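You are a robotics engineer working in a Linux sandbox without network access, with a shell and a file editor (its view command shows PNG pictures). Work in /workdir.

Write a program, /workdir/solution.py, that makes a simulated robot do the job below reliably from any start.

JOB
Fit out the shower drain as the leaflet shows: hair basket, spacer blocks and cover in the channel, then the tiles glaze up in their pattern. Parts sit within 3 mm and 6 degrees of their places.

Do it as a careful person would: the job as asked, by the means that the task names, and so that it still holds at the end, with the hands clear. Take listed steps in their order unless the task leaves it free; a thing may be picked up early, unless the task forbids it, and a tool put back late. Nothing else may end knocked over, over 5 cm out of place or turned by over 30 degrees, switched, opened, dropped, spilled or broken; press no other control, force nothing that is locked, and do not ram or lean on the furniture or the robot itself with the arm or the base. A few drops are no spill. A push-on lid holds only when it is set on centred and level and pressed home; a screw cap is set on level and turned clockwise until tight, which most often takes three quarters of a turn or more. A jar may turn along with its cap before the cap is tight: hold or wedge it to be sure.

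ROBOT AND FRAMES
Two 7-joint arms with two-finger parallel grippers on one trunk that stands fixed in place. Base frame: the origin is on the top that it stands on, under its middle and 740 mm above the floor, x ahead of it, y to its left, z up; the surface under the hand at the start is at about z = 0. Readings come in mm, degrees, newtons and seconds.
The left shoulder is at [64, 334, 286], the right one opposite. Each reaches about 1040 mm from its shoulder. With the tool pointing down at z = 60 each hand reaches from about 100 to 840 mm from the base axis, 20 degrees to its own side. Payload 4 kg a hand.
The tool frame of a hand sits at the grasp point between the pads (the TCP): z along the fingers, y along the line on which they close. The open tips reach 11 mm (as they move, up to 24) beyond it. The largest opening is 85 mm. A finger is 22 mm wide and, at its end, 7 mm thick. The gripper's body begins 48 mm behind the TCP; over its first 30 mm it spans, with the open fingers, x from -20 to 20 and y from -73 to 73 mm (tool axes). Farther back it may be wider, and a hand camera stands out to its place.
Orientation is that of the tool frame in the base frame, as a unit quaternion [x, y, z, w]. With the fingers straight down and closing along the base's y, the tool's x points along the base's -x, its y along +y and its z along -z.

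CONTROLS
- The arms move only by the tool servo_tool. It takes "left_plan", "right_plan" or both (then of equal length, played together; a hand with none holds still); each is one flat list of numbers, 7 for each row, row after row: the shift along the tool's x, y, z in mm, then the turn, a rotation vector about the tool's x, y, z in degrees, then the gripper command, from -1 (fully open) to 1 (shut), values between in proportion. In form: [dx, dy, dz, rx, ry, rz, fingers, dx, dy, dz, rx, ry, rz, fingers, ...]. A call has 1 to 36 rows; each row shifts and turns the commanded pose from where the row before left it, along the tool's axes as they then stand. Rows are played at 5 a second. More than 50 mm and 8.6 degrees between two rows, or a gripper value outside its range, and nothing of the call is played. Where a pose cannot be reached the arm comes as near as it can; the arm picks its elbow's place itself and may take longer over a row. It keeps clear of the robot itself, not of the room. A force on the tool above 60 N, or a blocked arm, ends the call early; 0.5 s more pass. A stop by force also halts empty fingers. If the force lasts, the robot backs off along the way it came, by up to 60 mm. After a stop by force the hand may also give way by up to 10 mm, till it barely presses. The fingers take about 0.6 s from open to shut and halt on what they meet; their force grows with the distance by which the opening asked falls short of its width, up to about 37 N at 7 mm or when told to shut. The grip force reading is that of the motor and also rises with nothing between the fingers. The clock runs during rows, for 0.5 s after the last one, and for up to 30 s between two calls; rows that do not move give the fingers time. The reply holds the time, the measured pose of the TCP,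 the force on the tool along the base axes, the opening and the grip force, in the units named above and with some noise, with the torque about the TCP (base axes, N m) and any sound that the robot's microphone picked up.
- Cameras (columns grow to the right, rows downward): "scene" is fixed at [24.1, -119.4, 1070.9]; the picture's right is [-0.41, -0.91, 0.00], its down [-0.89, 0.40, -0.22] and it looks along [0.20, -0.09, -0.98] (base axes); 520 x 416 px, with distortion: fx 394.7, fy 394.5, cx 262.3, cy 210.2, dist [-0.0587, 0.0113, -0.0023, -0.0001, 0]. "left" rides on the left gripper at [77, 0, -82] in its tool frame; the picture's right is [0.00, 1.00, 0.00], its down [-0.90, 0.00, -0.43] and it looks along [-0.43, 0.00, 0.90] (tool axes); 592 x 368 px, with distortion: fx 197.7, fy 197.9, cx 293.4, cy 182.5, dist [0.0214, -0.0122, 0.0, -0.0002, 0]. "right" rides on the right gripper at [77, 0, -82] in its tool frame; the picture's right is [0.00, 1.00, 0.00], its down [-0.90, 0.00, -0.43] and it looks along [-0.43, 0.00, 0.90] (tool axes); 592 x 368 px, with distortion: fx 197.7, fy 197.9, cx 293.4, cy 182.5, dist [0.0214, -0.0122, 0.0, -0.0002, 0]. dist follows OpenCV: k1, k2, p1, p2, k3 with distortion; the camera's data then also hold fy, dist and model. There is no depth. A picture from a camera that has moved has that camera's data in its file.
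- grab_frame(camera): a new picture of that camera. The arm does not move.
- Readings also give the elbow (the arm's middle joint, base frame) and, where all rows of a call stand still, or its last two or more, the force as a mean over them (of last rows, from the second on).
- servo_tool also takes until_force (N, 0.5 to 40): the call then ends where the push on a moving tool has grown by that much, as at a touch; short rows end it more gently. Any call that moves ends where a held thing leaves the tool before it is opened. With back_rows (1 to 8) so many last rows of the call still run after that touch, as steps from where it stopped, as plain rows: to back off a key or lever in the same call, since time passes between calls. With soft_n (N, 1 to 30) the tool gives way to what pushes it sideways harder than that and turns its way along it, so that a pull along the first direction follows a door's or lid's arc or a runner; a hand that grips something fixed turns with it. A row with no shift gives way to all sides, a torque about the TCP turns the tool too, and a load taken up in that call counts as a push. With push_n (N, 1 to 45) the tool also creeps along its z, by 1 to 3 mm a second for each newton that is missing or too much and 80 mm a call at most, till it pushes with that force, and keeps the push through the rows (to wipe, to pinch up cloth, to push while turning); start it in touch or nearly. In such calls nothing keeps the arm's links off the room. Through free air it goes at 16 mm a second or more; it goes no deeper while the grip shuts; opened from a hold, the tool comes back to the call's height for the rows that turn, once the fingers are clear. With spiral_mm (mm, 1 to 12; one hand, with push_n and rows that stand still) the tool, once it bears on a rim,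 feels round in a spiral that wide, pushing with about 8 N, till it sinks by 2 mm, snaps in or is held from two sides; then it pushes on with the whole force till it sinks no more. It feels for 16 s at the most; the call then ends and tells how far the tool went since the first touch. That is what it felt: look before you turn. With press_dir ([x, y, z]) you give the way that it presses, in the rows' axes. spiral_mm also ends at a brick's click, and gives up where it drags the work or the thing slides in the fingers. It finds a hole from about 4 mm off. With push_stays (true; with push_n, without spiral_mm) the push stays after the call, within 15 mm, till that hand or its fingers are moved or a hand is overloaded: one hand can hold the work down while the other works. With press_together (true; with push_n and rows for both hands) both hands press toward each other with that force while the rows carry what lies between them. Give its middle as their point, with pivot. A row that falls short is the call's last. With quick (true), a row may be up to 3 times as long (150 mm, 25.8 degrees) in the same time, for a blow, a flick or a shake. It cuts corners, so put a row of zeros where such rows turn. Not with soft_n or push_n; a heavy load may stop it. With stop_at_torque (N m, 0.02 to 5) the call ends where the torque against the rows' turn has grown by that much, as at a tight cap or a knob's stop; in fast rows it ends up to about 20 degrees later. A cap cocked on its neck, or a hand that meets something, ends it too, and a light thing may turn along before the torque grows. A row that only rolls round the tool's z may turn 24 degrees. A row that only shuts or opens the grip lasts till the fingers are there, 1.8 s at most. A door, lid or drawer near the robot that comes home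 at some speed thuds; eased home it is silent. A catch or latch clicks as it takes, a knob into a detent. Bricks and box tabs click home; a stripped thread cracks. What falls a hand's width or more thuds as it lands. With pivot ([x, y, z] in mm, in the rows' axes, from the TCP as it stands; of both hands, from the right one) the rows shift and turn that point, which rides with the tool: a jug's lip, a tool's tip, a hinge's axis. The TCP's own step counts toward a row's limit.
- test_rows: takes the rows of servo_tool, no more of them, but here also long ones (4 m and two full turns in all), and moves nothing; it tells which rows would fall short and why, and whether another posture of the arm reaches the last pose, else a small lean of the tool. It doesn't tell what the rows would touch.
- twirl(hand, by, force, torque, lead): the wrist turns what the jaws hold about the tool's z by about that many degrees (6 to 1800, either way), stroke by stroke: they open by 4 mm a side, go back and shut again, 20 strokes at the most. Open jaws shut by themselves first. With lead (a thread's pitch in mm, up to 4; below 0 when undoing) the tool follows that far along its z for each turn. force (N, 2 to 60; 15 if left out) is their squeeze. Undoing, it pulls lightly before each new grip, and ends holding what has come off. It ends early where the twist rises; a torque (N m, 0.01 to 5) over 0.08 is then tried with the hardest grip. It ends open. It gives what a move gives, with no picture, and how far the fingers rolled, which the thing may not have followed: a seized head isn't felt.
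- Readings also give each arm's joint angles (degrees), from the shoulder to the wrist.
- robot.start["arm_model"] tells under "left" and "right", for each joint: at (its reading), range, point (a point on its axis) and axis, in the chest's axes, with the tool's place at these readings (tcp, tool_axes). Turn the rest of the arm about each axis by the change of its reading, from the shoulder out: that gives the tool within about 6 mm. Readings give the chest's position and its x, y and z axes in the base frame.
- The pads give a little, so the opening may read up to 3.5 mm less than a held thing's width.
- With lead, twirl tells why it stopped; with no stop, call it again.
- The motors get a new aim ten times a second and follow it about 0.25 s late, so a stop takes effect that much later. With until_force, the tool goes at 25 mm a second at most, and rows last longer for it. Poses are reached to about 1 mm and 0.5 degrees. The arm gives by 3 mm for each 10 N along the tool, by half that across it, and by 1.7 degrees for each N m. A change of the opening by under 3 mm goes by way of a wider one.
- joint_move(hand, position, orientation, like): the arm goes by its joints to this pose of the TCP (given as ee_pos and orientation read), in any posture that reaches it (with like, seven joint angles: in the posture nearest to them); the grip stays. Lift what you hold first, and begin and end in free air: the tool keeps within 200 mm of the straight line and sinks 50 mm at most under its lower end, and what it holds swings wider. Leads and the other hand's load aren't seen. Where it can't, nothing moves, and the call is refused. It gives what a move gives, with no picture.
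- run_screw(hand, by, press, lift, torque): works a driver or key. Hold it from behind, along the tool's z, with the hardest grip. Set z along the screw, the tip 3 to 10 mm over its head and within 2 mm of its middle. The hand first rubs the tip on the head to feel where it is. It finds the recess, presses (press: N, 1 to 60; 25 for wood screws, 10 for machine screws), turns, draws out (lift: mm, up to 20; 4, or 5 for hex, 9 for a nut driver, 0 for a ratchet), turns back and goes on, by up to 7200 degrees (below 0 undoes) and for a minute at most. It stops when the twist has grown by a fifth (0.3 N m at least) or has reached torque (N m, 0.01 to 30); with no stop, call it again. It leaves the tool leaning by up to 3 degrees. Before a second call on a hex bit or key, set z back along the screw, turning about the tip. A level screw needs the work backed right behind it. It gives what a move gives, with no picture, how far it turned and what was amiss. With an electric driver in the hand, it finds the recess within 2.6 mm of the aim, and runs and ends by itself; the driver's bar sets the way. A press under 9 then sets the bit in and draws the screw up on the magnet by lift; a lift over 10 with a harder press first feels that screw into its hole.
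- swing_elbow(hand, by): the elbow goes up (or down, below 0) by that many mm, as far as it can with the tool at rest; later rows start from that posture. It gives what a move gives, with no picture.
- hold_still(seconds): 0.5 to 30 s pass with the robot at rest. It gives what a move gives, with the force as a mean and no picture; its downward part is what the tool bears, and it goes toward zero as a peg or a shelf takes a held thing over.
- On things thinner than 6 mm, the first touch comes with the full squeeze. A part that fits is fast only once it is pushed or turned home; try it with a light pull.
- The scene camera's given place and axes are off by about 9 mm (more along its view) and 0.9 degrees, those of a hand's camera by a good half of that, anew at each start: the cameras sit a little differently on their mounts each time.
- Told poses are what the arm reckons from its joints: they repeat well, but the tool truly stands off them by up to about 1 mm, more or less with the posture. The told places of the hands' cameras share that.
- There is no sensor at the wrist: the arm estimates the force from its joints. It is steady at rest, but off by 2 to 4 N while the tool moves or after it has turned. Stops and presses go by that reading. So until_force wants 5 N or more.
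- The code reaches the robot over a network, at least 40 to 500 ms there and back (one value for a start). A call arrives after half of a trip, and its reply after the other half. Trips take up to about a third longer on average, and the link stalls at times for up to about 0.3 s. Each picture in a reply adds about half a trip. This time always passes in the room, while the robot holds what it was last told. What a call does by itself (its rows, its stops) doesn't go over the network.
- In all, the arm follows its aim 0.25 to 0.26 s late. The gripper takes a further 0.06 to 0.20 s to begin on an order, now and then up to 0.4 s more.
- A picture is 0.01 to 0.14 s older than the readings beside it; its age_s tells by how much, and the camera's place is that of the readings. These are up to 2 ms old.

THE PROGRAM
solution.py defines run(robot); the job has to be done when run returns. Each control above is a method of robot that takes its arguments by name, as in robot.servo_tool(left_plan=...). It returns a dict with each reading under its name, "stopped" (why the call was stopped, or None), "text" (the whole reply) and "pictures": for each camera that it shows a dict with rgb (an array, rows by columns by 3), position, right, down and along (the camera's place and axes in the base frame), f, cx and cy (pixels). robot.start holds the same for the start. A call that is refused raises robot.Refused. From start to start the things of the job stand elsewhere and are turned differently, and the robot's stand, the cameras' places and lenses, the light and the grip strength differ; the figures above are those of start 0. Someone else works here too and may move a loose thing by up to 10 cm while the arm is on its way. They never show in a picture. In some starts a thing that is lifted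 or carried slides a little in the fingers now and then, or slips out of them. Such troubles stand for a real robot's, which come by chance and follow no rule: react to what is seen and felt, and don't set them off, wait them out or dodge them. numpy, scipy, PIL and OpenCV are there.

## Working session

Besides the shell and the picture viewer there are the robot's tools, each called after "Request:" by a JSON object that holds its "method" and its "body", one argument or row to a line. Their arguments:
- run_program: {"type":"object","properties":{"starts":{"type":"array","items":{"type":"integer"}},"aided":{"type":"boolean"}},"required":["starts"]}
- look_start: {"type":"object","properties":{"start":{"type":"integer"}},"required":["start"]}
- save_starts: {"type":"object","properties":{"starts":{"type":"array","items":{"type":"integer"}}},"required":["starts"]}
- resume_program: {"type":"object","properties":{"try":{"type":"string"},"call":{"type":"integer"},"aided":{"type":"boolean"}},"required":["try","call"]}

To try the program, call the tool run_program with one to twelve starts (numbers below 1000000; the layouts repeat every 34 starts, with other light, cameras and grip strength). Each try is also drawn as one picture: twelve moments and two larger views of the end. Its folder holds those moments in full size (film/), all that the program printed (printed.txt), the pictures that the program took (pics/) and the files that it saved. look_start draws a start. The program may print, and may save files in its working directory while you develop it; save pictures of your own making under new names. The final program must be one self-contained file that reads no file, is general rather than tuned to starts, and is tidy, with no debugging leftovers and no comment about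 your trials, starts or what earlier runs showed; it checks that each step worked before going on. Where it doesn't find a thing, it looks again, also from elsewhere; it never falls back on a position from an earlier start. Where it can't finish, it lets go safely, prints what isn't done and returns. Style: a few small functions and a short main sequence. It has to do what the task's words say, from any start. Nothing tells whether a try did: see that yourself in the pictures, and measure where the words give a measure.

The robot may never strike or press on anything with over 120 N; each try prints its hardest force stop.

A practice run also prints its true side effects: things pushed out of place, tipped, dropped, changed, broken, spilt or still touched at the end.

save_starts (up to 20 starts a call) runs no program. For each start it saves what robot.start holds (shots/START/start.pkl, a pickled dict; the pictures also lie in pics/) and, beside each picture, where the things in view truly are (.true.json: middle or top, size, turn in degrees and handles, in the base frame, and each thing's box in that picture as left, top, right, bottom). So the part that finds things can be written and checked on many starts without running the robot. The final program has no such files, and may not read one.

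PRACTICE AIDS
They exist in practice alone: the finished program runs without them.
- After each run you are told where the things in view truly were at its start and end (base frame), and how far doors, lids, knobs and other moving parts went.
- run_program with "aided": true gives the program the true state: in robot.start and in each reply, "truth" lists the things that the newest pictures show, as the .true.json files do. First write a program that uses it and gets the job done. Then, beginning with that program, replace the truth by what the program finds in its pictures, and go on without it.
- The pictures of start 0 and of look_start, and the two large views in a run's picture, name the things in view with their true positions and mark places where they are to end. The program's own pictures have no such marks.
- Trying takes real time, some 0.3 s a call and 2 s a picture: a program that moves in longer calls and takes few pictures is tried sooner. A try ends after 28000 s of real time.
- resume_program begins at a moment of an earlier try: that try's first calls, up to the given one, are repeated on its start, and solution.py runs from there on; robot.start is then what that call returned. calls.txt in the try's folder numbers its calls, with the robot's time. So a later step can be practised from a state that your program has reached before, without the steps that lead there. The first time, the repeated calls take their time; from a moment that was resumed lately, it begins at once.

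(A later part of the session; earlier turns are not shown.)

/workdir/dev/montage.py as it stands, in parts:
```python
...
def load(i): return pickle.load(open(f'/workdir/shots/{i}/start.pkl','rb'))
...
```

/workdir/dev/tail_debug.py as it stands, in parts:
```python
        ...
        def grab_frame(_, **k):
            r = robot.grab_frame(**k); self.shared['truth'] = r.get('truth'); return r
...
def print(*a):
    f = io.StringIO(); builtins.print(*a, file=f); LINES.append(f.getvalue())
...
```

Request:
{"method": "run_program", "body": {
  "starts": [3000,3003,3006,3009,3012,3015,3018,3021,3024,3027,3030,3033],
  "aided": false
}}

```text
start 3000: the program ran to its end; ended at 1182 s after 571 calls; force stops 0; side effects: none; picture: runs/021_start3000/film.png
truly, at the start (base frame, mm): hair basket middle [59.0, -104.0, 23.0], turned 168.0 degrees; spacer block middle [144.0, -90.0, 7.0], turned -159.0 degrees; spacer block middle [179.0, -173.0, 7.0], turned -58.0 degrees; drain cover middle [403.0, -401.0, 4.0], turned -92.0 degrees; blue mosaic tile middle [253.0, -101.0, 6.0], turned -49.0 degrees; white mosaic tile middle [191.0, -369.0, 6.0], turned -26.0 degrees; green mosaic tile middle [341.0, -87.0, 6.0], turned 164.0 degrees; green mosaic tile middle [395.0, -162.0, 6.0], turned -87.0 degrees; white mosaic tile middle [486.0, -51.0, 6.0], turned -4.0 degrees; blue mosaic tile middle [287.0, 48.0, 6.0], turned -161.0 degrees; drain leaflet middle [579.0, -348.0, 133.0], turned -94.0 degrees; jet leaflet middle [594.0, 237.0, 133.0], turned -90.0 degrees; chrome trim ring middle [425.0, 147.0, 17.0], turned -90.0 degrees; furred jet nozzle middle [340.0, 112.0, 18.0], turned -90.0 degrees; retainer nut middle [410.0, 237.0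, 11.0], turned -90.0 degrees; white jet nozzle middle [260.0, 112.0, 18.0], turned -90.0 degrees
truly, at the end (base frame, mm): spacer block middle [296.0, -494.0, 53.0], turned -90.0 degrees; drain cover middle [295.0, -384.0, 64.0], turned 90.0 degrees; blue mosaic tile middle [295.0, -262.0, 70.0], turned -90.0 degrees; white mosaic tile middle [295.0, -311.0, 70.0], turned 0.0 degrees; green mosaic tile middle [295.0, -408.0, 70.0], turned 90.0 degrees; green mosaic tile middle [296.0, -360.0, 70.0], turned -90.0 degrees; white mosaic tile middle [296.0, -458.0, 70.0], turned -180.0 degrees; blue mosaic tile middle [296.0, -507.0, 70.0], turned 90.0 degrees; retainer nut middle [410.0, 237.0, 11.0], turned -90.0 degrees; seat ring middle [410.0, 307.0, 5.0], turned -90.0 degrees; red scrap tray middle [290.0, 389.0, 13.0], turned -90.0 degrees; jet leaflet middle [594.0, 237.0, 133.0], turned -90.0 degrees; chrome trim ring middle [425.0, 147.0, 17.0], turned -90.0 degrees; furred jet nozzle middle [340.0, 112.0, 18.0], turned -90.0 degrees; white jet nozzle middle [260.0, 112.0, 18.0], turned -90.0 degrees

start 3003: the program ran to its end; ended at 1052 s after 505 calls; force stops 0; side effects: none; picture: runs/021_start3003/film.png
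truly, at the start (base frame, mm): hair basket middle [205.0, -83.0, 23.0], turned 154.0 degrees; spacer block middle [377.0, -152.0, 7.0], turned 82.0 degrees; spacer block middle [174.0, -168.0, 7.0], turned -173.0 degrees; drain cover middle [391.0, -360.0, 4.0], turned 91.0 degrees; blue mosaic tile middle [379.0, 47.0, 6.0], turned 140.0 degrees; white mosaic tile middle [208.0, 6.0, 6.0], turned -5.0 degrees; green mosaic tile middle [396.0, -94.0, 6.0], turned -171.0 degrees; green mosaic tile middle [320.0, -77.0, 6.0], turned -22.0 degrees; white mosaic tile middle [91.0, -126.0, 6.0], turned 84.0 degrees; blue mosaic tile middle [554.0, -31.0, 6.0], turned -48.0 degrees; drain leaflet middle [546.0, -359.0, 133.0], turned -89.0 degrees; chrome trim ring middle [425.0, 147.0, 17.0], turned -90.0 degrees; furred jet nozzle middle [340.0, 112.0, 18.0], turned -90.0 degrees; jet leaflet middle [594.0, 237.0, 133.0], turned -90.0 degrees; white jet nozzle middle [260.0, 112.0, 18.0], turned -90.0 degrees; lift rod middle [625.0, -920.0, 65.0], turned -90.0 degrees
truly, at the end (base frame, mm): spacer block middle [296.0, -274.0, 53.0], turned 90.0 degrees; drain cover middle [295.0, -385.0, 64.0], turned 90.0 degrees; blue mosaic tile middle [293.0, -261.0, 70.0], turned 90.0 degrees; white mosaic tile middle [295.0, -311.0, 70.0], turned 0.0 degrees; green mosaic tile middle [295.0, -360.0, 70.0], turned 90.0 degrees; green mosaic tile middle [296.0, -408.0, 70.0], turned 0.0 degrees; white mosaic tile middle [296.0, -458.0, 70.0], turned -180.0 degrees; blue mosaic tile middle [297.0, -506.0, 70.0], turned -90.0 degrees; retainer nut middle [410.0, 237.0, 11.0], turned -90.0 degrees; jet leaflet middle [594.0, 237.0, 133.0], turned -90.0 degrees; chrome trim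 ring middle [425.0, 147.0, 17.0], turned -90.0 degrees; furred jet nozzle middle [340.0, 112.0, 18.0], turned -90.0 degrees; white jet nozzle middle [260.0, 112.0, 18.0], turned -90.0 degrees

start 3006: the program ran to its end; ended at 818 s after 436 calls; force stops 0; side effects: none; picture: runs/021_start3006/film.png
truly, at the start (base frame, mm): hair basket middle [-3.0, -161.0, 23.0], turned 144.0 degrees; spacer block middle [243.0, 20.0, 7.0], turned 19.0 degrees; spacer block middle [354.0, -103.0, 7.0], turned -2.0 degrees; drain cover middle [290.0, -260.0, 4.0], turned -90.0 degrees; blue mosaic tile middle [355.0, 124.0, 6.0], turned 141.0 degrees; white mosaic tile middle [29.0, 128.0, 6.0], turned 148.0 degrees; green mosaic tile middle [339.0, -10.0, 6.0], turned 22.0 degrees; green mosaic tile middle [165.0, 44.0, 6.0], turned 39.0 degrees; white mosaic tile middle [226.0, 200.0, 6.0], turned -9.0 degrees; blue mosaic tile middle [260.0, 99.0, 6.0], turned -37.0 degrees; drain leaflet middle [496.0, -139.0, 133.0], turned -90.0 degrees; jet leaflet middle [494.0, 387.0, 133.0], turned -90.0 degrees; chrome trim ring middle [325.0, 297.0, 17.0], turned -90.0 degrees; furred jet nozzle middle [240.0, 262.0, 18.0], turned -90.0 degrees; retainer nut middle [310.0, 387.0, 11.0], turned -90.0 degrees; white jet nozzle middle [160.0, 262.0, 18.0], turned -90.0 degrees
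truly, at the end (base frame, mm): hair basket middle [196.0, -234.0, 35.0], turned -96.0 degrees; spacer block middle [196.0, -344.0, 53.0], turned 90.0 degrees; spacer block middle [195.0, -124.0, 53.0], turned 90.0 degrees; drain cover middle [195.0, -235.0, 64.0], turned -90.0 degrees; blue mosaic tile middle [194.0, -357.0, 70.0], turned 90.0 degrees; white mosaic tile middle [194.0, -308.0, 70.0], turned 0.0 degrees; green mosaic tile middle [194.0, -260.0, 70.0], turned 0.0 degrees; green mosaic tile middle [195.0, -210.0, 70.0], turned 0.0 degrees; white mosaic tile middle [195.0, -162.0, 70.0], turned 180.0 degrees; blue mosaic tile middle [195.0, -112.0, 70.0], turned -90.0 degrees; jet leaflet middle [494.0, 387.0, 133.0], turned -90.0 degrees; chrome trim ring middle [325.0, 297.0, 17.0], turned -90.0 degrees; tall trim bell middle [270.0, -755.0, 18.0], turned -90.0 degrees; retainer nut middle [310.0, 387.0, 11.0], turned -90.0 degrees; furred jet nozzle middle [240.0, 262.0, 18.0], turned -90.0 degrees; seat ring middle [310.0, 457.0, 5.0], turned -90.0 degrees

start 3009: the program ran to its end; ended at 964 s after 466 calls; force stops 0; side effects: none; picture: runs/021_start3009/film.png
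truly, at the start (base frame, mm): hair basket middle [69.0, -71.0, 23.0], turned -61.0 degrees; spacer block middle [391.0, 57.0, 7.0], turned 116.0 degrees; spacer block middle [126.0, -187.0, 7.0], turned -35.0 degrees; drain cover middle [383.0, -369.0, 4.0], turned -84.0 degrees; blue mosaic tile middle [429.0, -84.0, 6.0], turned -121.0 degrees; white mosaic tile middle [255.0, -25.0, 6.0], turned 67.0 degrees; green mosaic tile middle [314.0, -130.0, 6.0], turned -32.0 degrees; green mosaic tile middle [143.0, -105.0, 6.0], turned -168.0 degrees; white mosaic tile middle [461.0, -247.0, 6.0], turned -179.0 degrees; blue mosaic tile middle [509.0, -29.0, 6.0], turned -176.0 degrees; drain leaflet middle [594.0, -293.0, 133.0], turned -90.0 degrees; chrome trim ring middle [425.0, 147.0, 17.0], turned -90.0 degrees; furred jet nozzle middle [340.0, 112.0, 18.0], turned -90.0 degrees; white jet nozzle middle [260.0, 112.0, 18.0], turned -90.0 degrees; jet leaflet middle [594.0, 237.0, 133.0], turned -90.0 degrees
truly, at the end (base frame, mm): spacer block middle [296.0, -274.0, 53.0], turned 90.0 degrees; drain cover middle [295.0, -383.0, 64.0], turned -90.0 degrees; blue mosaic tile middle [297.0, -260.0, 70.0], turned 180.0 degrees; white mosaic tile middle [297.0, -310.0, 70.0], turned 0.0 degrees; green mosaic tile middle [297.0, -407.0, 70.0], turned 180.0 degrees; green mosaic tile middle [296.0, -359.0, 70.0], turned 180.0 degrees; white mosaic tile middle [297.0, -456.0, 70.0], turned -90.0 degrees; blue mosaic tile middle [296.0, -506.0, 70.0], turned 0.0 degrees; retainer nut middle [410.0, 237.0, 11.0], turned -90.0 degrees; seat ring middle [410.0, 307.0, 5.0], turned -90.0 degrees; red scrap tray middle [290.0, 389.0, 13.0], turned -90.0 degrees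; jet leaflet middle [594.0, 237.0, 133.0], turned -90.0 degrees; chrome trim ring middle [425.0, 147.0, 17.0], turned -90.0 degrees; furred jet nozzle middle [340.0, 112.0, 18.0], turned -90.0 degrees; white jet nozzle middle [260.0, 112.0, 18.0], turned -90.0 degrees

start 3012: the program ran to its end; ended at 1063 s after 552 calls; force stops 0; side effects: none; picture: runs/021_start3012/film.png
truly, at the start (base frame, mm): hair basket middle [221.0, -10.0, 23.0], turned -36.0 degrees; spacer block middle [-23.0, -122.0, 7.0], turned 109.0 degrees; spacer block middle [139.0, -268.0, 7.0], turned 156.0 degrees; drain cover middle [364.0, -417.0, 4.0], turned -94.0 degrees; blue mosaic tile middle [395.0, -68.0, 6.0], turned 4.0 degrees; white mosaic tile middle [104.0, -21.0, 6.0], turned -53.0 degrees; green mosaic tile middle [344.0, -159.0, 6.0], turned -127.0 degrees; green mosaic tile middle [318.0, -28.0, 6.0], turned -58.0 degrees; white mosaic tile middle [160.0, -114.0, 6.0], turned 165.0 degrees; blue mosaic tile middle [243.0, -138.0, 6.0], turned -179.0 degrees; drain leaflet middle [526.0, -325.0, 133.0], turned -92.0 degrees; jet leaflet middle [544.0, 187.0, 133.0], turned -90.0 degrees; chrome trim ring middle [375.0, 97.0, 17.0], turned -90.0 degrees; furred jet nozzle middle [290.0, 62.0, 18.0], turned -90.0 degrees; retainer nut middle [360.0, 187.0, 11.0], turned -90.0 degrees
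truly, at the end (base frame, mm): spacer block middle [246.0, -324.0, 53.0], turned -90.0 degrees; spacer block middle [245.0, -544.0, 53.0], turned -90.0 degrees; drain cover middle [246.0, -434.0, 64.0], turned -90.0 degrees; blue mosaic tile middle [245.0, -556.0, 70.0], turned 180.0 degrees; white mosaic tile middle [246.0, -361.0, 70.0], turned 0.0 degrees; green mosaic tile middle [245.0, -409.0, 70.0], turned -180.0 degrees; green mosaic tile middle [245.0, -458.0, 70.0], turned 180.0 degrees; white mosaic tile middle [245.0, -507.0, 70.0], turned 0.0 degrees; blue mosaic tile middle [245.0, -311.0, 70.0], turned -180.0 degrees; jet leaflet middle [544.0, 187.0, 133.0], turned -90.0 degrees; seat ring middle [360.0, 257.0, 5.0], turned -90.0 degrees; retainer nut middle [360.0, 187.0, 11.0], turned -90.0 degrees; red scrap tray middle [240.0, 339.0, 13.0], turned -90.0 degrees; chrome trim ring middle [375.0, 97.0, 17.0], turned -90.0 degrees

start 3015: the program ran to its end; ended at 911 s after 462 calls; force stops 0; side effects: none; picture: runs/021_start3015/film.png
truly, at the start (base frame, mm): hair basket middle [31.0, -113.0, 23.0], turned 97.0 degrees; spacer block middle [406.0, -182.0, 7.0], turned 90.0 degrees; spacer block middle [229.0, -180.0, 7.0], turned 115.0 degrees; drain cover middle [404.0, -437.0, 4.0], turned -92.0 degrees; blue mosaic tile middle [334.0, 49.0, 6.0], turned -66.0 degrees; white mosaic tile middle [141.0, -222.0, 6.0], turned -167.0 degrees; green mosaic tile middle [302.0, -56.0, 6.0], turned 164.0 degrees; green mosaic tile middle [216.0, -103.0, 6.0], turned -96.0 degrees; white mosaic tile middle [173.0, -387.0, 6.0], turned 117.0 degrees; blue mosaic tile middle [317.0, -158.0, 6.0], turned 69.0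 degrees; drain leaflet middle [565.0, -241.0, 133.0], turned -95.0 degrees; chrome trim ring middle [425.0, 147.0, 17.0], turned -90.0 degrees; furred jet nozzle middle [340.0, 112.0, 18.0], turned -90.0 degrees; tall trim bell middle [370.0, -905.0, 18.0], turned -90.0 degrees; white jet nozzle middle [260.0, 112.0, 18.0], turned -90.0 degrees; jet leaflet middle [594.0, 237.0, 133.0], turned -90.0 degrees
truly, at the end (base frame, mm): spacer block middle [296.0, -494.0, 53.0], turned 90.0 degrees; spacer block middle [296.0, -274.0, 53.0], turned -90.0 degrees; drain cover middle [297.0, -384.0, 64.0], turned 90.0 degrees; blue mosaic tile middle [296.0, -506.0, 70.0], turned -180.0 degrees; white mosaic tile middle [296.0, -457.0, 70.0], turned -179.0 degrees; green mosaic tile middle [296.0, -409.0, 70.0], turned 0.0 degrees; green mosaic tile middle [296.0, -358.0, 70.0], turned -90.0 degrees; white mosaic tile middle [296.0, -310.0, 70.0], turned -180.0 degrees; blue mosaic tile middle [295.0, -261.0, 70.0], turned 90.0 degrees; retainer nut middle [410.0, 237.0, 11.0], turned -90.0 degrees; seat ring middle [410.0, 307.0, 5.0], turned -90.0 degrees; jet leaflet middle [594.0, 237.0, 133.0], turned -90.0 degrees; chrome trim ring middle [425.0, 147.0, 17.0], turned -90.0 degrees; furred jet nozzle middle [340.0, 112.0, 18.0], turned -90.0 degrees; white jet nozzle middle [260.0, 112.0, 18.0], turned -90.0 degrees

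start 3018: the program ran to its end; ended at 1187 s after 647 calls; force stops 0; side effects: none; picture: runs/021_start3018/film.png
truly, at the start (base frame, mm): hair basket middle [390.0, -140.0, 23.0], turned -165.0 degrees; spacer block middle [17.0, -198.0, 7.0], turned 176.0 degrees; spacer block middle [200.0, -375.0, 7.0], turned -2.0 degrees; drain cover middle [414.0, -473.0, 4.0], turned 102.0 degrees; blue mosaic tile middle [255.0, -169.0, 6.0], turned -46.0 degrees; white mosaic tile middle [145.0, -291.0, 6.0], turned 88.0 degrees; green mosaic tile middle [378.0, -54.0, 6.0], turned 28.0 degrees; green mosaic tile middle [306.0, -243.0, 6.0], turned 84.0 degrees; white mosaic tile middle [448.0, -234.0, 6.0], turned -21.0 degrees; blue mosaic tile middle [466.0, -113.0, 6.0], turned -175.0 degrees; drain leaflet middle [597.0, -411.0, 133.0], turned -90.0 degrees; jet leaflet middle [594.0, 137.0, 133.0], turned -90.0 degrees; chrome trim ring middle [425.0, 47.0, 17.0], turned -90.0 degrees; furred jet nozzle middle [340.0, 12.0, 18.0], turned -90.0 degrees; retainer nut middle [410.0, 137.0, 11.0], turned -90.0 degrees; white jet nozzle middle [260.0, 12.0, 18.0], turned -90.0 degrees
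truly, at the end (base frame, mm): spacer block middle [296.0, -373.0, 53.0], turned 90.0 degrees; spacer block middle [294.0, -593.0, 53.0], turned -90.0 degrees; drain cover middle [295.0, -484.0, 64.0], turned 90.0 degrees; blue mosaic tile middle [296.0, -607.0, 70.0], turned 0.0 degrees; white mosaic tile middle [296.0, -557.0, 70.0], turned 90.0 degrees; green mosaic tile middle [296.0, -459.0, 70.0], turned 1.0 degrees; green mosaic tile middle [296.0, -509.0, 70.0], turned 0.0 degrees; white mosaic tile middle [295.0, -410.0, 70.0], turned -180.0 degrees; blue mosaic tile middle [295.0, -361.0, 70.0], turned 91.0 degrees; red scrap tray middle [290.0, 289.0, 13.0], turned -90.0 degrees; seat ring middle [410.0, 207.0, 5.0], turned -90.0 degrees; retainer nut middle [410.0, 137.0, 11.0], turned -90.0 degrees; jet leaflet middle [594.0, 137.0, 133.0], turned -90.0 degrees

start 3021: the program ran to its end; ended at 1860 s after 910 calls; force stops 0; side effects: none; picture: runs/021_start3021/film.png
truly, at the start (base frame, mm): hair basket middle [52.0, -88.0, 23.0], turned 88.0 degrees; spacer block middle [290.0, -159.0, 7.0], turned 91.0 degrees; spacer block middle [156.0, -391.0, 7.0], turned -23.0 degrees; drain cover middle [450.0, -401.0, 4.0], turned -93.0 degrees; blue mosaic tile middle [129.0, -253.0, 6.0], turned 65.0 degrees; white mosaic tile middle [301.0, 41.0, 6.0], turned 37.0 degrees; green mosaic tile middle [363.0, -124.0, 6.0], turned 7.0 degrees; green mosaic tile middle [402.0, 33.0, 6.0], turned -45.0 degrees; white mosaic tile middle [201.0, -162.0, 6.0], turned 140.0 degrees; blue mosaic tile middle [512.0, -57.0, 6.0], turned -5.0 degrees; drain leaflet middle [596.0, -344.0, 133.0], turned -90.0 degrees; chrome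 trim ring middle [425.0, 147.0, 17.0], turned -90.0 degrees; furred jet nozzle middle [340.0, 112.0, 18.0], turned -90.0 degrees; jet leaflet middle [594.0, 237.0, 133.0], turned -90.0 degrees; white jet nozzle middle [260.0, 112.0, 18.0], turned -90.0 degrees
truly, at the end (base frame, mm): spacer block middle [296.0, -274.0, 53.0], turned 90.0 degrees; drain cover middle [296.0, -383.0, 64.0], turned -90.0 degrees; blue mosaic tile middle [297.0, -506.0, 70.0], turned -180.0 degrees; white mosaic tile middle [295.0, -309.0, 70.0], turned 0.0 degrees; green mosaic tile middle [297.0, -408.0, 70.0], turned -90.0 degrees; green mosaic tile middle [296.0, -359.0, 70.0], turned -90.0 degrees; white mosaic tile middle [296.0, -458.0, 70.0], turned 0.0 degrees; blue mosaic tile middle [295.0, -261.0, 70.0], turned 0.0 degrees; retainer nut middle [410.0, 237.0, 11.0], turned -90.0 degrees; seat ring middle [410.0, 307.0, 5.0], turned -90.0 degrees; red scrap tray middle [290.0, 389.0, 13.0], turned -90.0 degrees; jet leaflet middle [594.0, 237.0, 133.0], turned -90.0 degrees; chrome trim ring middle [425.0, 147.0, 17.0], turned -90.0 degrees; furred jet nozzle middle [340.0, 112.0, 18.0], turned -90.0 degrees; white jet nozzle middle [260.0, 112.0, 18.0], turned -90.0 degrees

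start 3024: the program ran to its end; ended at 1258 s after 617 calls; force stops 0; side effects: none; picture: runs/021_start3024/film.png
truly, at the start (base frame, mm): hair basket middle [401.0, 41.0, 23.0], turned -48.0 degrees; spacer block middle [321.0, -58.0, 7.0], turned -158.0 degrees; spacer block middle [180.0, -234.0, 7.0], turned 85.0 degrees; drain cover middle [423.0, -380.0, 4.0], turned -88.0 degrees; blue mosaic tile middle [398.0, -63.0, 6.0], turned 84.0 degrees; white mosaic tile middle [318.0, 26.0, 6.0], turned -167.0 degrees; green mosaic tile middle [436.0, -131.0, 6.0], turned -87.0 degrees; green mosaic tile middle [206.0, -435.0, 6.0], turned -56.0 degrees; white mosaic tile middle [121.0, -53.0, 6.0], turned -76.0 degrees; blue mosaic tile middle [345.0, -150.0, 6.0], turned 35.0 degrees; drain leaflet middle [579.0, -300.0, 133.0], turned -89.0 degrees; chrome trim ring middle [425.0, 147.0, 17.0], turned -90.0 degrees; furred jet nozzle middle [340.0, 112.0, 18.0], turned -90.0 degrees; jet leaflet middle [594.0, 237.0, 133.0], turned -90.0 degrees; white jet nozzle middle [260.0, 112.0, 18.0], turned -90.0 degrees
truly, at the end (base frame, mm): spacer block middle [296.0, -494.0, 53.0], turned 90.0 degrees; spacer block middle [296.0, -274.0, 53.0], turned 90.0 degrees; drain cover middle [296.0, -385.0, 64.0], turned -90.0 degrees; blue mosaic tile middle [295.0, -261.0, 70.0], turned 90.0 degrees; white mosaic tile middle [295.0, -311.0, 70.0], turned 180.0 degrees; green mosaic tile middle [297.0, -360.0, 70.0], turned 180.0 degrees; green mosaic tile middle [295.0, -408.0, 70.0], turned 0.0 degrees; white mosaic tile middle [296.0, -458.0, 70.0], turned -180.0 degrees; blue mosaic tile middle [296.0, -507.0, 70.0], turned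 -90.0 degrees; retainer nut middle [410.0, 237.0, 11.0], turned -90.0 degrees; seat ring middle [410.0, 307.0, 5.0], turned -90.0 degrees; red scrap tray middle [290.0, 389.0, 13.0], turned -90.0 degrees; jet leaflet middle [594.0, 237.0, 133.0], turned -90.0 degrees; chrome trim ring middle [425.0, 147.0, 17.0], turned -90.0 degrees; furred jet nozzle middle [340.0, 112.0, 18.0], turned -90.0 degrees; white jet nozzle middle [260.0, 112.0, 18.0], turned -90.0 degrees

start 3027: the program ran to its end; ended at 1043 s after 539 calls; force stops 0; side effects: none; picture: runs/021_start3027/film.png
truly, at the start (base frame, mm): hair basket middle [211.0, -81.0, 23.0], turned -35.0 degrees; spacer block middle [194.0, -356.0, 7.0], turned -9.0 degrees; spacer block middle [176.0, -213.0, 7.0], turned 11.0 degrees; drain cover middle [419.0, -399.0, 4.0], turned -93.0 degrees; blue mosaic tile middle [259.0, -160.0, 6.0], turned 118.0 degrees; white mosaic tile middle [496.0, -30.0, 6.0], turned -72.0 degrees; green mosaic tile middle [407.0, -147.0, 6.0], turned 84.0 degrees; green mosaic tile middle [388.0, -51.0, 6.0], turned 13.0 degrees; white mosaic tile middle [422.0, 35.0, 6.0], turned 180.0 degrees; blue mosaic tile middle [266.0, 49.0, 6.0], turned 110.0 degrees; drain leaflet middle [574.0, -306.0, 133.0], turned -92.0 degrees; chrome trim ring middle [425.0, 147.0, 17.0], turned -90.0 degrees; furred jet nozzle middle [340.0, 112.0, 18.0], turned -90.0 degrees; jet leaflet middle [594.0, 237.0, 133.0], turned -90.0 degrees; white jet nozzle middle [260.0, 112.0, 18.0], turned -90.0 degrees; retainer nut middle [410.0, 237.0, 11.0], turned -90.0 degrees
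truly, at the end (base frame, mm): spacer block middle [296.0, -274.0, 53.0], turned 90.0 degrees; drain cover middle [295.0, -384.0, 64.0], turned -90.0 degrees; blue mosaic tile middle [296.0, -506.0, 70.0], turned -90.0 degrees; white mosaic tile middle [296.0, -458.0, 70.0], turned 90.0 degrees; green mosaic tile middle [295.0, -408.0, 70.0], turned 0.0 degrees; green mosaic tile middle [295.0, -360.0, 70.0], turned 0.0 degrees; white mosaic tile middle [294.0, -310.0, 70.0], turned -180.0 degrees; blue mosaic tile middle [294.0, -261.0, 70.0], turned 90.0 degrees; retainer nut middle [410.0, 237.0, 11.0], turned -90.0 degrees; seat ring middle [410.0, 307.0, 5.0], turned -90.0 degrees; red scrap tray middle [290.0, 389.0, 13.0], turned -90.0 degrees; jet leaflet middle [594.0, 237.0, 133.0], turned -90.0 degrees; chrome trim ring middle [425.0, 147.0, 17.0], turned -90.0 degrees; furred jet nozzle middle [340.0, 112.0, 18.0], turned -90.0 degrees; white jet nozzle middle [260.0, 112.0, 18.0], turned -90.0 degrees

start 3030: the program ran to its end; ended at 1004 s after 521 calls; force stops 0; side effects: none; picture: runs/021_start3030/film.png
truly, at the start (base frame, mm): hair basket middle [285.0, -223.0, 23.0], turned -164.0 degrees; spacer block middle [342.0, -150.0, 7.0], turned 88.0 degrees; spacer block middle [40.0, -225.0, 7.0], turned 97.0 degrees; drain cover middle [408.0, -441.0, 4.0], turned -96.0 degrees; blue mosaic tile middle [345.0, -55.0, 6.0], turned 32.0 degrees; white mosaic tile middle [170.0, -331.0, 6.0], turned -70.0 degrees; green mosaic tile middle [219.0, -138.0, 6.0], turned 142.0 degrees; green mosaic tile middle [143.0, -496.0, 6.0], turned 64.0 degrees; white mosaic tile middle [381.0, -241.0, 6.0], turned 152.0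 degrees; blue mosaic tile middle [451.0, -161.0, 6.0], turned 8.0 degrees; jet leaflet middle [594.0, 137.0, 133.0], turned -90.0 degrees; drain leaflet middle [569.0, -427.0, 133.0], turned -90.0 degrees; chrome trim ring middle [425.0, 47.0, 17.0], turned -90.0 degrees; furred jet nozzle middle [340.0, 12.0, 18.0], turned -90.0 degrees; retainer nut middle [410.0, 137.0, 11.0], turned -90.0 degrees; seat ring middle [410.0, 207.0, 5.0], turned -90.0 degrees
truly, at the end (base frame, mm): spacer block middle [296.0, -374.0, 53.0], turned 90.0 degrees; spacer block middle [295.0, -593.0, 53.0], turned -90.0 degrees; drain cover middle [295.0, -484.0, 64.0], turned -90.0 degrees; blue mosaic tile middle [297.0, -363.0, 70.0], turned 0.0 degrees; white mosaic tile middle [295.0, -558.0, 70.0], turned 0.0 degrees; green mosaic tile middle [296.0, -461.0, 70.0], turned 0.0 degrees; green mosaic tile middle [296.0, -509.0, 70.0], turned 0.0 degrees; white mosaic tile middle [296.0, -411.0, 70.0], turned 0.0 degrees; blue mosaic tile middle [294.0, -607.0, 70.0], turned 179.0 degrees; red scrap tray middle [290.0, 289.0, 13.0], turned -90.0 degrees; seat ring middle [410.0, 207.0, 5.0], turned -90.0 degrees; retainer nut middle [410.0, 137.0, 11.0], turned -90.0 degrees; jet leaflet middle [594.0, 137.0, 133.0], turned -90.0 degrees

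start 3033: the program ran to its end; ended at 801 s after 371 calls; force stops 0; side effects: none; picture: runs/021_start3033/film.png
truly, at the start (base frame, mm): hair basket middle [396.0, -141.0, 23.0], turned -113.0 degrees; spacer block middle [228.0, 25.0, 7.0], turned -91.0 degrees; spacer block middle [132.0, -208.0, 7.0], turned -3.0 degrees; drain cover middle [418.0, -355.0, 4.0], turned -95.0 degrees; blue mosaic tile middle [453.0, 41.0, 6.0], turned -58.0 degrees; white mosaic tile middle [180.0, -333.0, 6.0], turned 180.0 degrees; green mosaic tile middle [361.0, -59.0, 6.0], turned -75.0 degrees; green mosaic tile middle [257.0, -56.0, 6.0], turned -17.0 degrees; white mosaic tile middle [305.0, -136.0, 6.0], turned -103.0 degrees; blue mosaic tile middle [362.0, 19.0, 6.0], turned -85.0 degrees; drain leaflet middle [582.0, -289.0, 133.0], turned -90.0 degrees; chrome trim ring middle [425.0, 147.0, 17.0], turned -90.0 degrees; jet leaflet middle [594.0, 237.0, 133.0], turned -90.0 degrees; furred jet nozzle middle [340.0, 112.0, 18.0], turned -90.0 degrees; retainer nut middle [410.0, 237.0, 11.0], turned -90.0 degrees; white jet nozzle middle [260.0, 112.0, 18.0], turned -90.0 degrees
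truly, at the end (base frame, mm): hair basket middle [295.0, -383.0, 35.0], turned -143.0 degrees; spacer block middle [295.0, -494.0, 53.0], turned -90.0 degrees; spacer block middle [294.0, -274.0, 53.0], turned -90.0 degrees; drain cover middle [338.0, -176.0, 11.0], turned 166.0 degrees; blue mosaic tile middle [453.0, 41.0, 6.0], turned -58.0 degrees; white mosaic tile middle [180.0, -333.0, 6.0], turned 180.0 degrees; green mosaic tile middle [361.0, -59.0, 6.0], turned -75.0 degrees; green mosaic tile middle [257.0, -56.0, 6.0], turned -17.0 degrees; white mosaic tile middle [305.0, -136.0, 6.0], turned -103.0 degrees; blue mosaic tile middle [362.0, 19.0, 6.0], turned -85.0 degrees; retainer nut middle [410.0, 237.0, 11.0], turned -90.0 degrees; seat ring middle [410.0, 307.0, 5.0], turned -90.0 degrees; red scrap tray middle [290.0, 389.0, 13.0], turned -90.0 degrees; jet leaflet middle [594.0, 237.0, 133.0], turned -90.0 degrees; chrome trim ring middle [425.0, 147.0, 17.0], turned -90.0 degrees; furred jet nozzle middle [340.0, 112.0, 18.0], turned -90.0 degrees
Stopped: the cover is nowhere to be seen. Not done: cover, green tile, green tile, white tile, white tile, blue tile, blue tile.
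```

```bash
cd /workdir; ls runs/021_start3033 runs/021_start3033/film; ls runs/021_start3033/pics | wc -l; cat runs/021_start3033/printed.txt | head; grep -n . runs/021_start3033/calls.txt | sed -n '1,5p'; for d in runs/021_start*; do echo "$d: $(cat $d/printed.txt | head -3 | cut -c1-200)"; done
```

```text
runs/021_start3033:
calls.txt
film
film.png
pics
printed.txt
solution.py

runs/021_start3033/film:
00_0s.png
01_23s.png
02_54s.png
03_92s.png
04_134s.png
05_184s.png
06_253s.png
07_319s.png
08_394s.png
09_497s.png
10_654s.png
11_801s.png
146
Stopped: the cover is nowhere to be seen. Not done: cover, green tile, green tile, white tile, white tile, blue tile, blue tile.
1:1 1.0 s servo_tool
2:2 1.7 s servo_tool
3:3 5.3 s joint_move
4:4 6.1 s joint_move
5:5 7.8 s joint_move
runs/021_start3000: 
runs/021_start3003: 
runs/021_start3006: 
runs/021_start3009: 
runs/021_start3012: 
runs/021_start3015: 
runs/021_start3018: 
runs/021_start3021: 
runs/021_start3024: 
runs/021_start3027: 
runs/021_start3030: 
runs/021_start3033: Stopped: the cover is nowhere to be seen. Not done: cover, green tile, green tile, white tile, white tile, blue tile, blue tile.
```

View /workdir/runs/021_start3033/film.png

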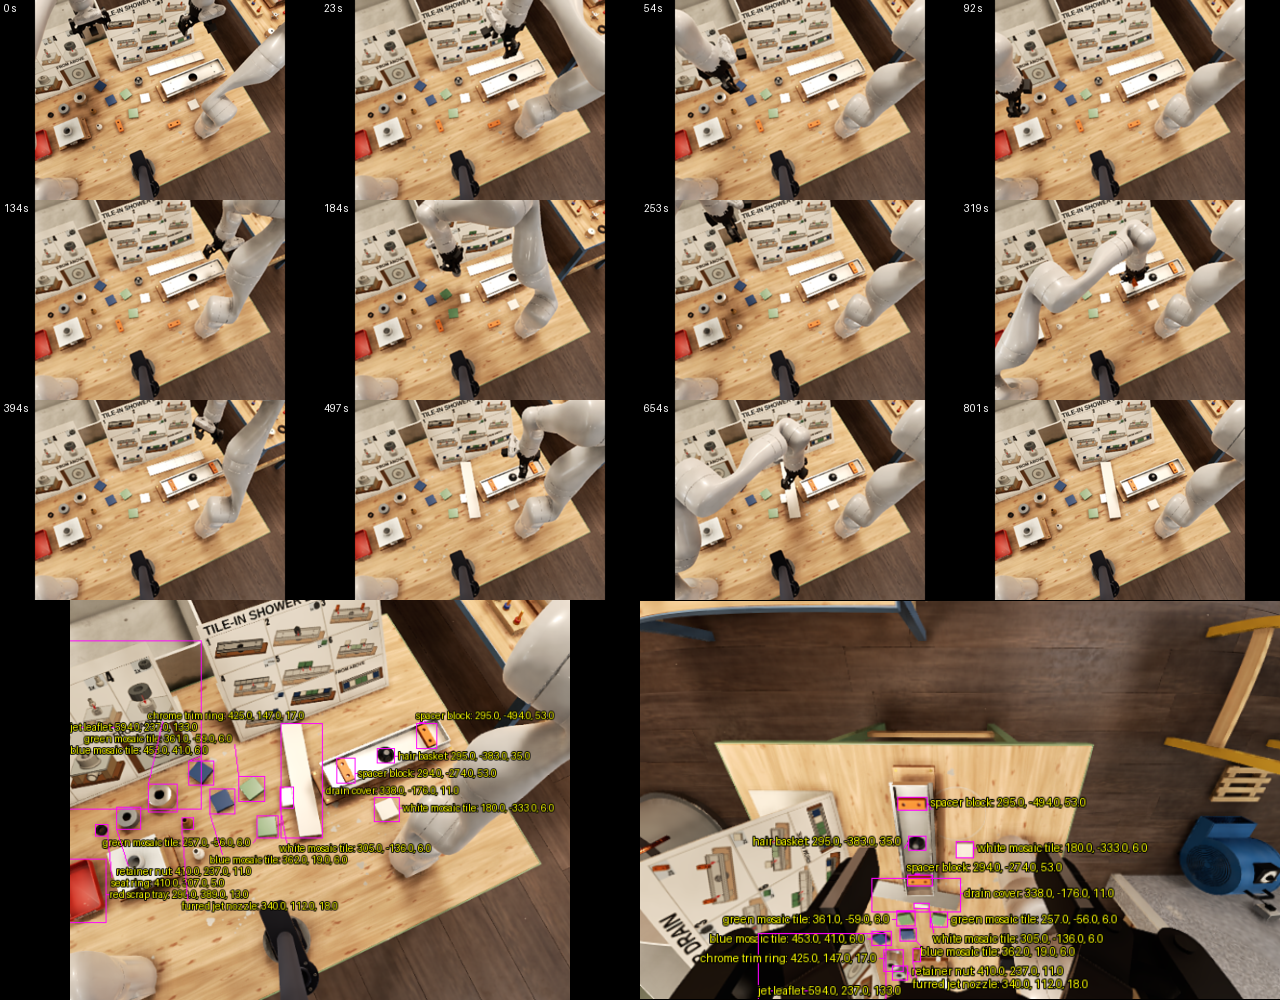

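```bash
cd /workdir; awk '$2>385 && $2<500' runs/021_start3033/calls.txt | tr '\n' ';' | sed 's/ s / /g'; echo; ls runs/021_start3033/pics | grep png | tr '\n' ' '; cat runs/021_start3033/pics/$(ls runs/021_start3033/pics | grep json | tail -1) | head -c 600
```

```text
196 385.9 servo_tool;197 394.3 joint_move;198 395.1 joint_move;199 395.2 grab_frame;200 397.2 servo_tool;201 397.9 joint_move;202 398.7 joint_move;203 403.3 joint_move;204 404.0 joint_move;205 404.1 grab_frame;206 408.0 servo_tool;207 408.0 grab_frame;208 409.3 servo_tool;209 410.5 servo_tool;210 411.9 servo_tool;211 414.2 servo_tool;212 418.1 joint_move;213 420.4 joint_move;214 421.1 servo_tool;215 423.6 joint_move;216 426.1 joint_move;217 427.3 joint_move;218 429.1 servo_tool;219 434.3 joint_move;220 434.4 grab_frame;221 435.6 joint_move;222 436.8 joint_move;223 438.0 servo_tool;224 446.3 joint_move;225 447.1 joint_move;226 447.1 grab_frame;227 448.4 joint_move;228 449.5 joint_move;229 450.7 servo_tool;230 463.7 joint_move;231 464.4 joint_move;232 464.5 grab_frame;233 465.7 hold_still;234 468.1 hold_still;235 470.4 hold_still;236 472.6 hold_still;237 474.8 hold_still;238 477.0 hold_still;239 483.4 joint_move;240 488.7 joint_move;241 489.5 joint_move;242 491.1 servo_tool;243 497.0 joint_move;244 497.1 grab_frame;245 497.9 joint_move;246 498.6 joint_move;247 499.8 servo_tool;
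000_left.png 000_right.png 000_scene.png 011_right.png 014_right.png 018_right.png 021_right.png 026_right.png 030_right.png 034_right.png 039_left.png 043_left.png 047_left.png 051_left.png 067_right.png 074_right.png 081_right.png 088_right.png 095_right.png 097_right.png 105_right.png 114_right.png 122_right.png 124_right.png 133_right.png 142_right.png 151_left.png 157_left.png 163_left.png 170_left.png 177_left.png 179_left.png 187_left.png 204_left.png 214_right.png 220_right.png 226_right.png 233_right.png 239_right.png 241_right.png 255_left.png 262_left.png 268_left.png 282_right.png 288_right.png 295_right.png 300_right.png 302_right.png 305_right.png 307_right.png 311_right.png 315_right.png 319_right.png 323_left.png 326_left.png 329_left.png 333_left.png 344_left.png 348_left.png 353_left.png 360_right.png 362_right.png 365_right.png 368_right.png 373_right.png 376_right.png 379_right.png 384_left.png 387_left.png 389_left.png 402_left.png 408_left.png 413_left.png {"position": [378.6, -152.7, 238.9], "right": [0.4984, -0.867, 0.0017], "down": [-0.7838, -0.4497, 0.4284], "along": [-0.3707, -0.2148, -0.9036], "f": 197.7, "cx": 293.4, "cy": 182.5, "fy": 197.9, "dist": [0.0214, -0.0122, 0.0, -0.0002, 0], "model": "radial", "age_s": 0.028}
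```

```bash
cd /workdir; grep -n grab_frame runs/021_start3033/calls.txt | awk '{printf "%s@%s ", $1,$2}' | sed 's/[0-9]*://g'; echo; python3 - <<'E'
from PIL import Image, ImageDraw
import json
names=['214_right','220_right','226_right','233_right','239_right','241_right','255_left','262_left','268_left']
W,H=592,368
im=Image.new('RGB',(3*W,3*H))
for k,n in enumerate(names):
    p=Image.open(f'runs/021_start3033/pics/{n}.png').convert('RGB'); j=json.load(open(f'runs/021_start3033/pics/{n}.json'))
    ImageDraw.Draw(p).text((4,4),n+' '+str(j['position']),fill=(255,255,0))
    im.paste(p,(k%3*W,k//3*H))
im.save('dev/v.png')
E
```

```text
9@12.4 12@16.6 15@20.1 17@23.3 21@31.2 24@36.2 27@41.7 31@48.7 34@55.5 37@61.1 40@67.2 52@122.6 57@133.9 63@146.4 69@159.9 75@173.7 77@177.7 84@187.4 92@203.4 99@213.0 101@216.9 109@230.7 117@242.5 125@255.7 131@262.7 136@268.9 142@281.5 148@303.3 150@307.2 157@319.8 173@341.7 182@360.3 188@372.3 193@383.2 199@395.2 205@404.1 207@408.0 220@434.4 226@447.1 232@464.5 244@497.1 250@511.1 256@529.3 261@535.1 263@538.5 266@542.4 268@544.9 272@552.7 275@558.1 279@564.4 283@571.4 286@578.0 289@583.6 292@589.7 302@628.6 306@639.2 310@654.2 317@675.8 319@679.0 322@682.3 325@686.5 329@694.4 332@700.1 335@706.6 340@713.1 343@719.5 345@724.3 357@761.0 362@772.2 367@788.1 
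```

View /workdir/dev/v.png

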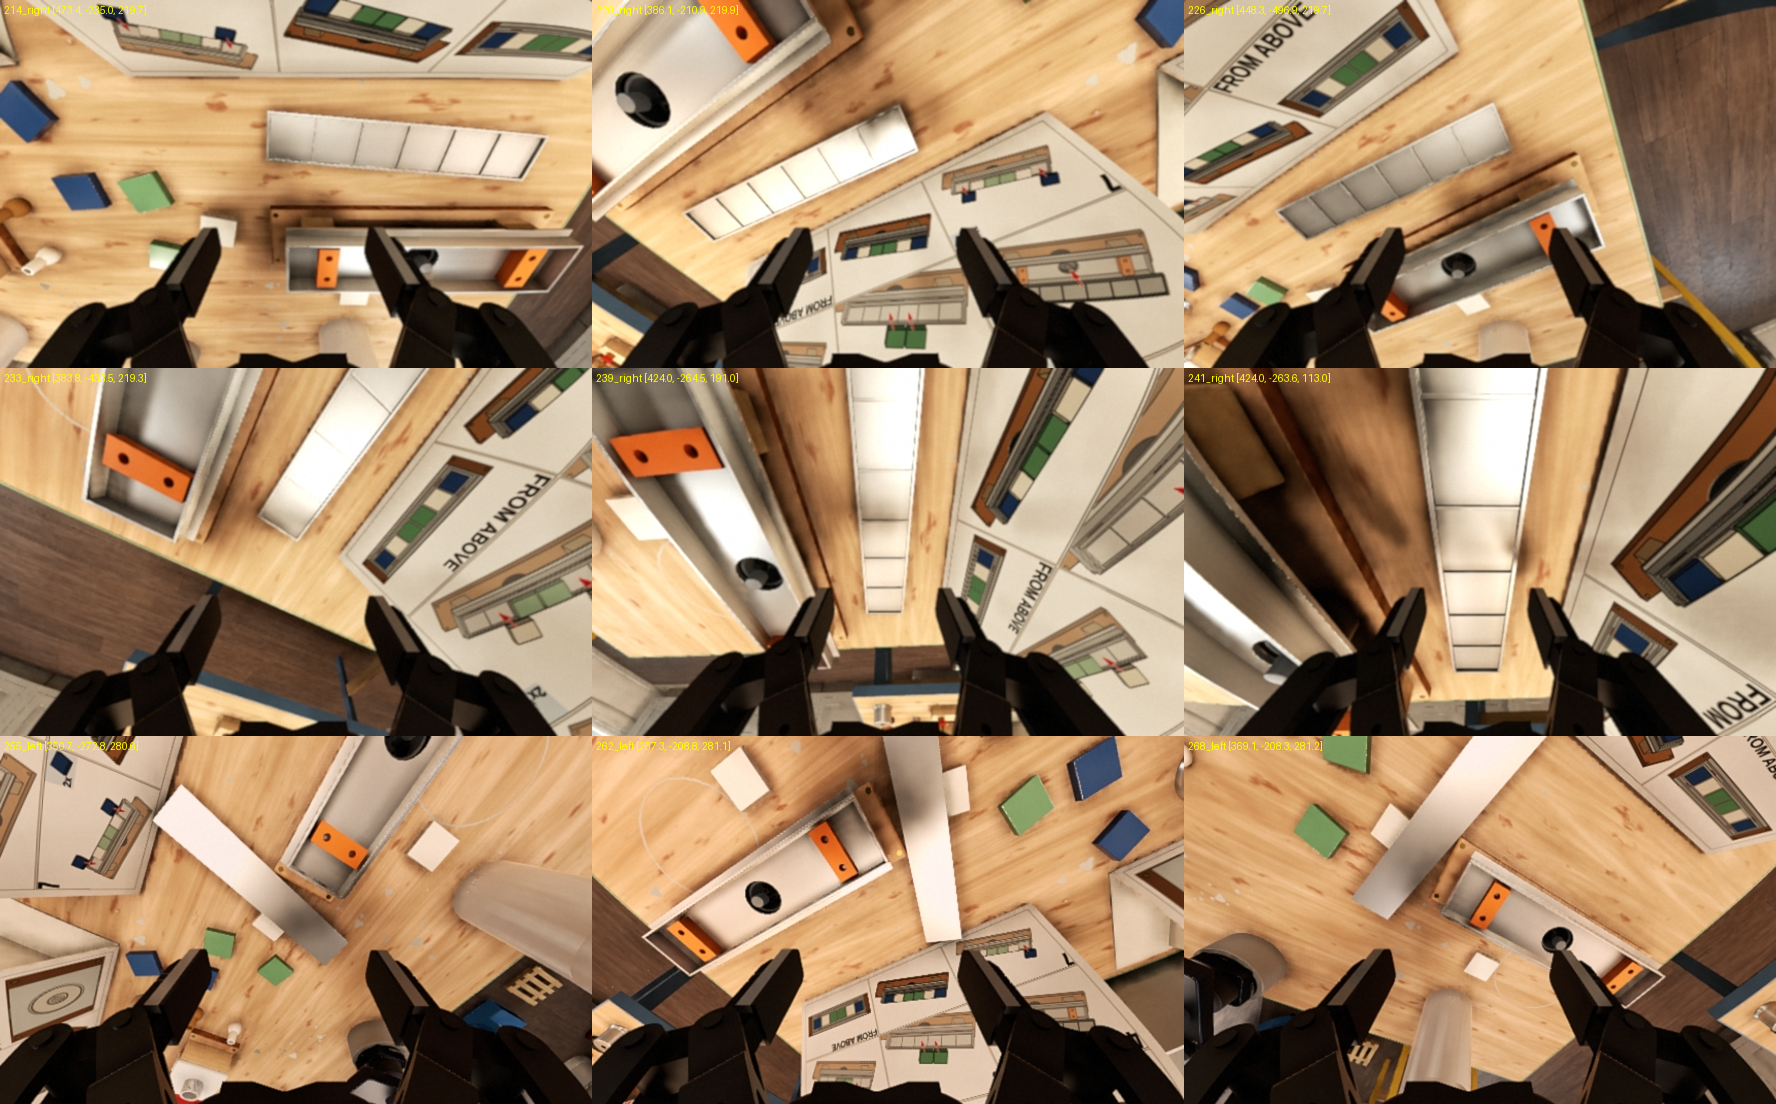

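```bash
cd /workdir; cat > solution.py <<'E'
def run(robot):
    s = robot.start
    for k in ('t', 'stopped', 'right_ee_pos', 'right_orientation', 'right_opening', 'right_grip_force', 'right_wrist_force', 'right_torque', 'right_joint angles'):
        print(k, s.get(k))
    print(s.get('text', '')[:300], '...', s.get('text', '')[-300:])
    for cam in ('scene', 'right'):
        r = robot.grab_frame(camera=cam)
        print([t for t in r.get('truth', []) if 'cover' in t['name']])
E
python3 - <<'E'
from PIL import Image, ImageDraw
import glob
ds=sorted(glob.glob('runs/021_start*'))[:11]
im=Image.new('RGB',(4*400,3*330))
for k,d in enumerate(ds):
    f=sorted(glob.glob(d+'/pics/*.png'))[-1]
    p=Image.open(f).convert('RGB').resize((400,249)); 
    ImageDraw.Draw(p).text((4,4),d[-4:],fill=(255,0,255))
    im.paste(p,(k%4*400,k//4*250))
im.crop((0,0,1600,750)).save('dev/v.png')
E
```

```text
(no output)
```

Request:
{"method": "resume_program", "body": {
  "try": "021_start3033",
  "call": 212,
  "aided": true
}}

```text
start 3033: the program ran to its end; ended at 418 s after 2 calls; force stops 0; side effects: drain cover is still touched; picture: runs/022_start3033/film.png
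truly, at the start (base frame, mm): hair basket middle [396.0, -141.0, 23.0], turned -113.0 degrees; spacer block middle [228.0, 25.0, 7.0], turned -91.0 degrees; spacer block middle [132.0, -208.0, 7.0], turned -3.0 degrees; drain cover middle [418.0, -355.0, 4.0], turned -95.0 degrees; blue mosaic tile middle [453.0, 41.0, 6.0], turned -58.0 degrees; white mosaic tile middle [180.0, -333.0, 6.0], turned 180.0 degrees; green mosaic tile middle [361.0, -59.0, 6.0], turned -75.0 degrees; green mosaic tile middle [257.0, -56.0, 6.0], turned -17.0 degrees; white mosaic tile middle [305.0, -136.0, 6.0], turned -103.0 degrees; blue mosaic tile middle [362.0, 19.0, 6.0], turned -85.0 degrees; drain leaflet middle [582.0, -289.0, 133.0], turned -90.0 degrees; chrome trim ring middle [425.0, 147.0, 17.0], turned -90.0 degrees; jet leaflet middle [594.0, 237.0, 133.0], turned -90.0 degrees; furred jet nozzle middle [340.0, 112.0, 18.0], turned -90.0 degrees; retainer nut middle [410.0, 237.0, 11.0], turned -90.0 degrees; white jet nozzle middle [260.0, 112.0, 18.0], turned -90.0 degrees
truly, at the end (base frame, mm): hair basket middle [295.0, -383.0, 35.0], turned -143.0 degrees; spacer block middle [294.0, -274.0, 53.0], turned -90.0 degrees; drain cover middle [282.0, -98.0, 150.0], turned -126.0 degrees; blue mosaic tile middle [453.0, 41.0, 6.0], turned -58.0 degrees; white mosaic tile middle [180.0, -333.0, 6.0], turned 180.0 degrees; green mosaic tile middle [361.0, -59.0, 6.0], turned -75.0 degrees; green mosaic tile middle [257.0, -56.0, 6.0], turned -17.0 degrees; white mosaic tile middle [305.0, -136.0, 6.0], turned -103.0 degrees; blue mosaic tile middle [362.0, 19.0, 6.0], turned -85.0 degrees; white jet nozzle middle [260.0, 112.0, 18.0], turned -90.0 degrees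; furred jet nozzle middle [340.0, 112.0, 18.0], turned -90.0 degrees; chrome trim ring middle [425.0, 147.0, 17.0], turned -90.0 degrees; drain leaflet middle [582.0, -289.0, 133.0], turned -90.0 degrees; retainer nut middle [410.0, 237.0, 11.0], turned -90.0 degrees; seat ring middle [410.0, 307.0, 5.0], turned -90.0 degrees; red scrap tray middle [290.0, 389.0, 13.0], turned -90.0 degrees
t 418.1
stopped None
right_ee_pos [280.2, -99.5, 169.8]
right_orientation [0.89, 0.456, 0.0, 0.0]
right_opening 53.2
right_grip_force 27.3
right_wrist_force [-0.5, -1.5, -2.0]
right_torque [0.46, -0.21, 0.14]
right_joint angles [45.0, 12.6, -1.3, 121.1, 0.4, 46.3, 7.7]
t: 418.1
left_ee_pos: [340.0, 300.1, 400.1]
left_orientation: [-0.707, 0.708, -0.002, 0.0]
left_wrist_force: [0.3, 0.7, -1.3]
left_torque: [-0.02, -0.03, -0.05]
left_opening: 30.0
left_grip_force: 0.0
left_joint angles: [8.7, -4.6, 2.8, 93.8, 0.0, 90.7, 84.1]
left_elbow: [28.2, 339.9, 705.1]
right_e ... force: [-0.5, -1.5, -2.0]
right_torque: [0.46, -0.21, 0.14]
right_opening: 53.2
right_grip_force: 27.3
right_joint angles: [45.0, 12.6, -1.3, 121.1, 0.4, 46.3, 7.7]
right_elbow: [129.0, -269.0, 696.1]
chest position: [-0.1, -0.0, 285.8]
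chest axes: [[1.0, 0.0, 0.0], [0.0, 1.0, 0.0], [0.0, 0.0, 1.0]]
[{'name': 'drain cover', 'centre': [282.0, -98.0, 150.0], 'size': [298.0, 53.0, 8.0], 'yaw': -126.0, 'tilt': 10, 'foot_top_z': [118.0, 181.0]}]
[{'name': 'drain cover', 'centre': [282.0, -98.0, 150.0], 'size': [298.0, 53.0, 8.0], 'yaw': -126.0, 'tilt': 10, 'foot_top_z': [118.0, 181.0]}]
```

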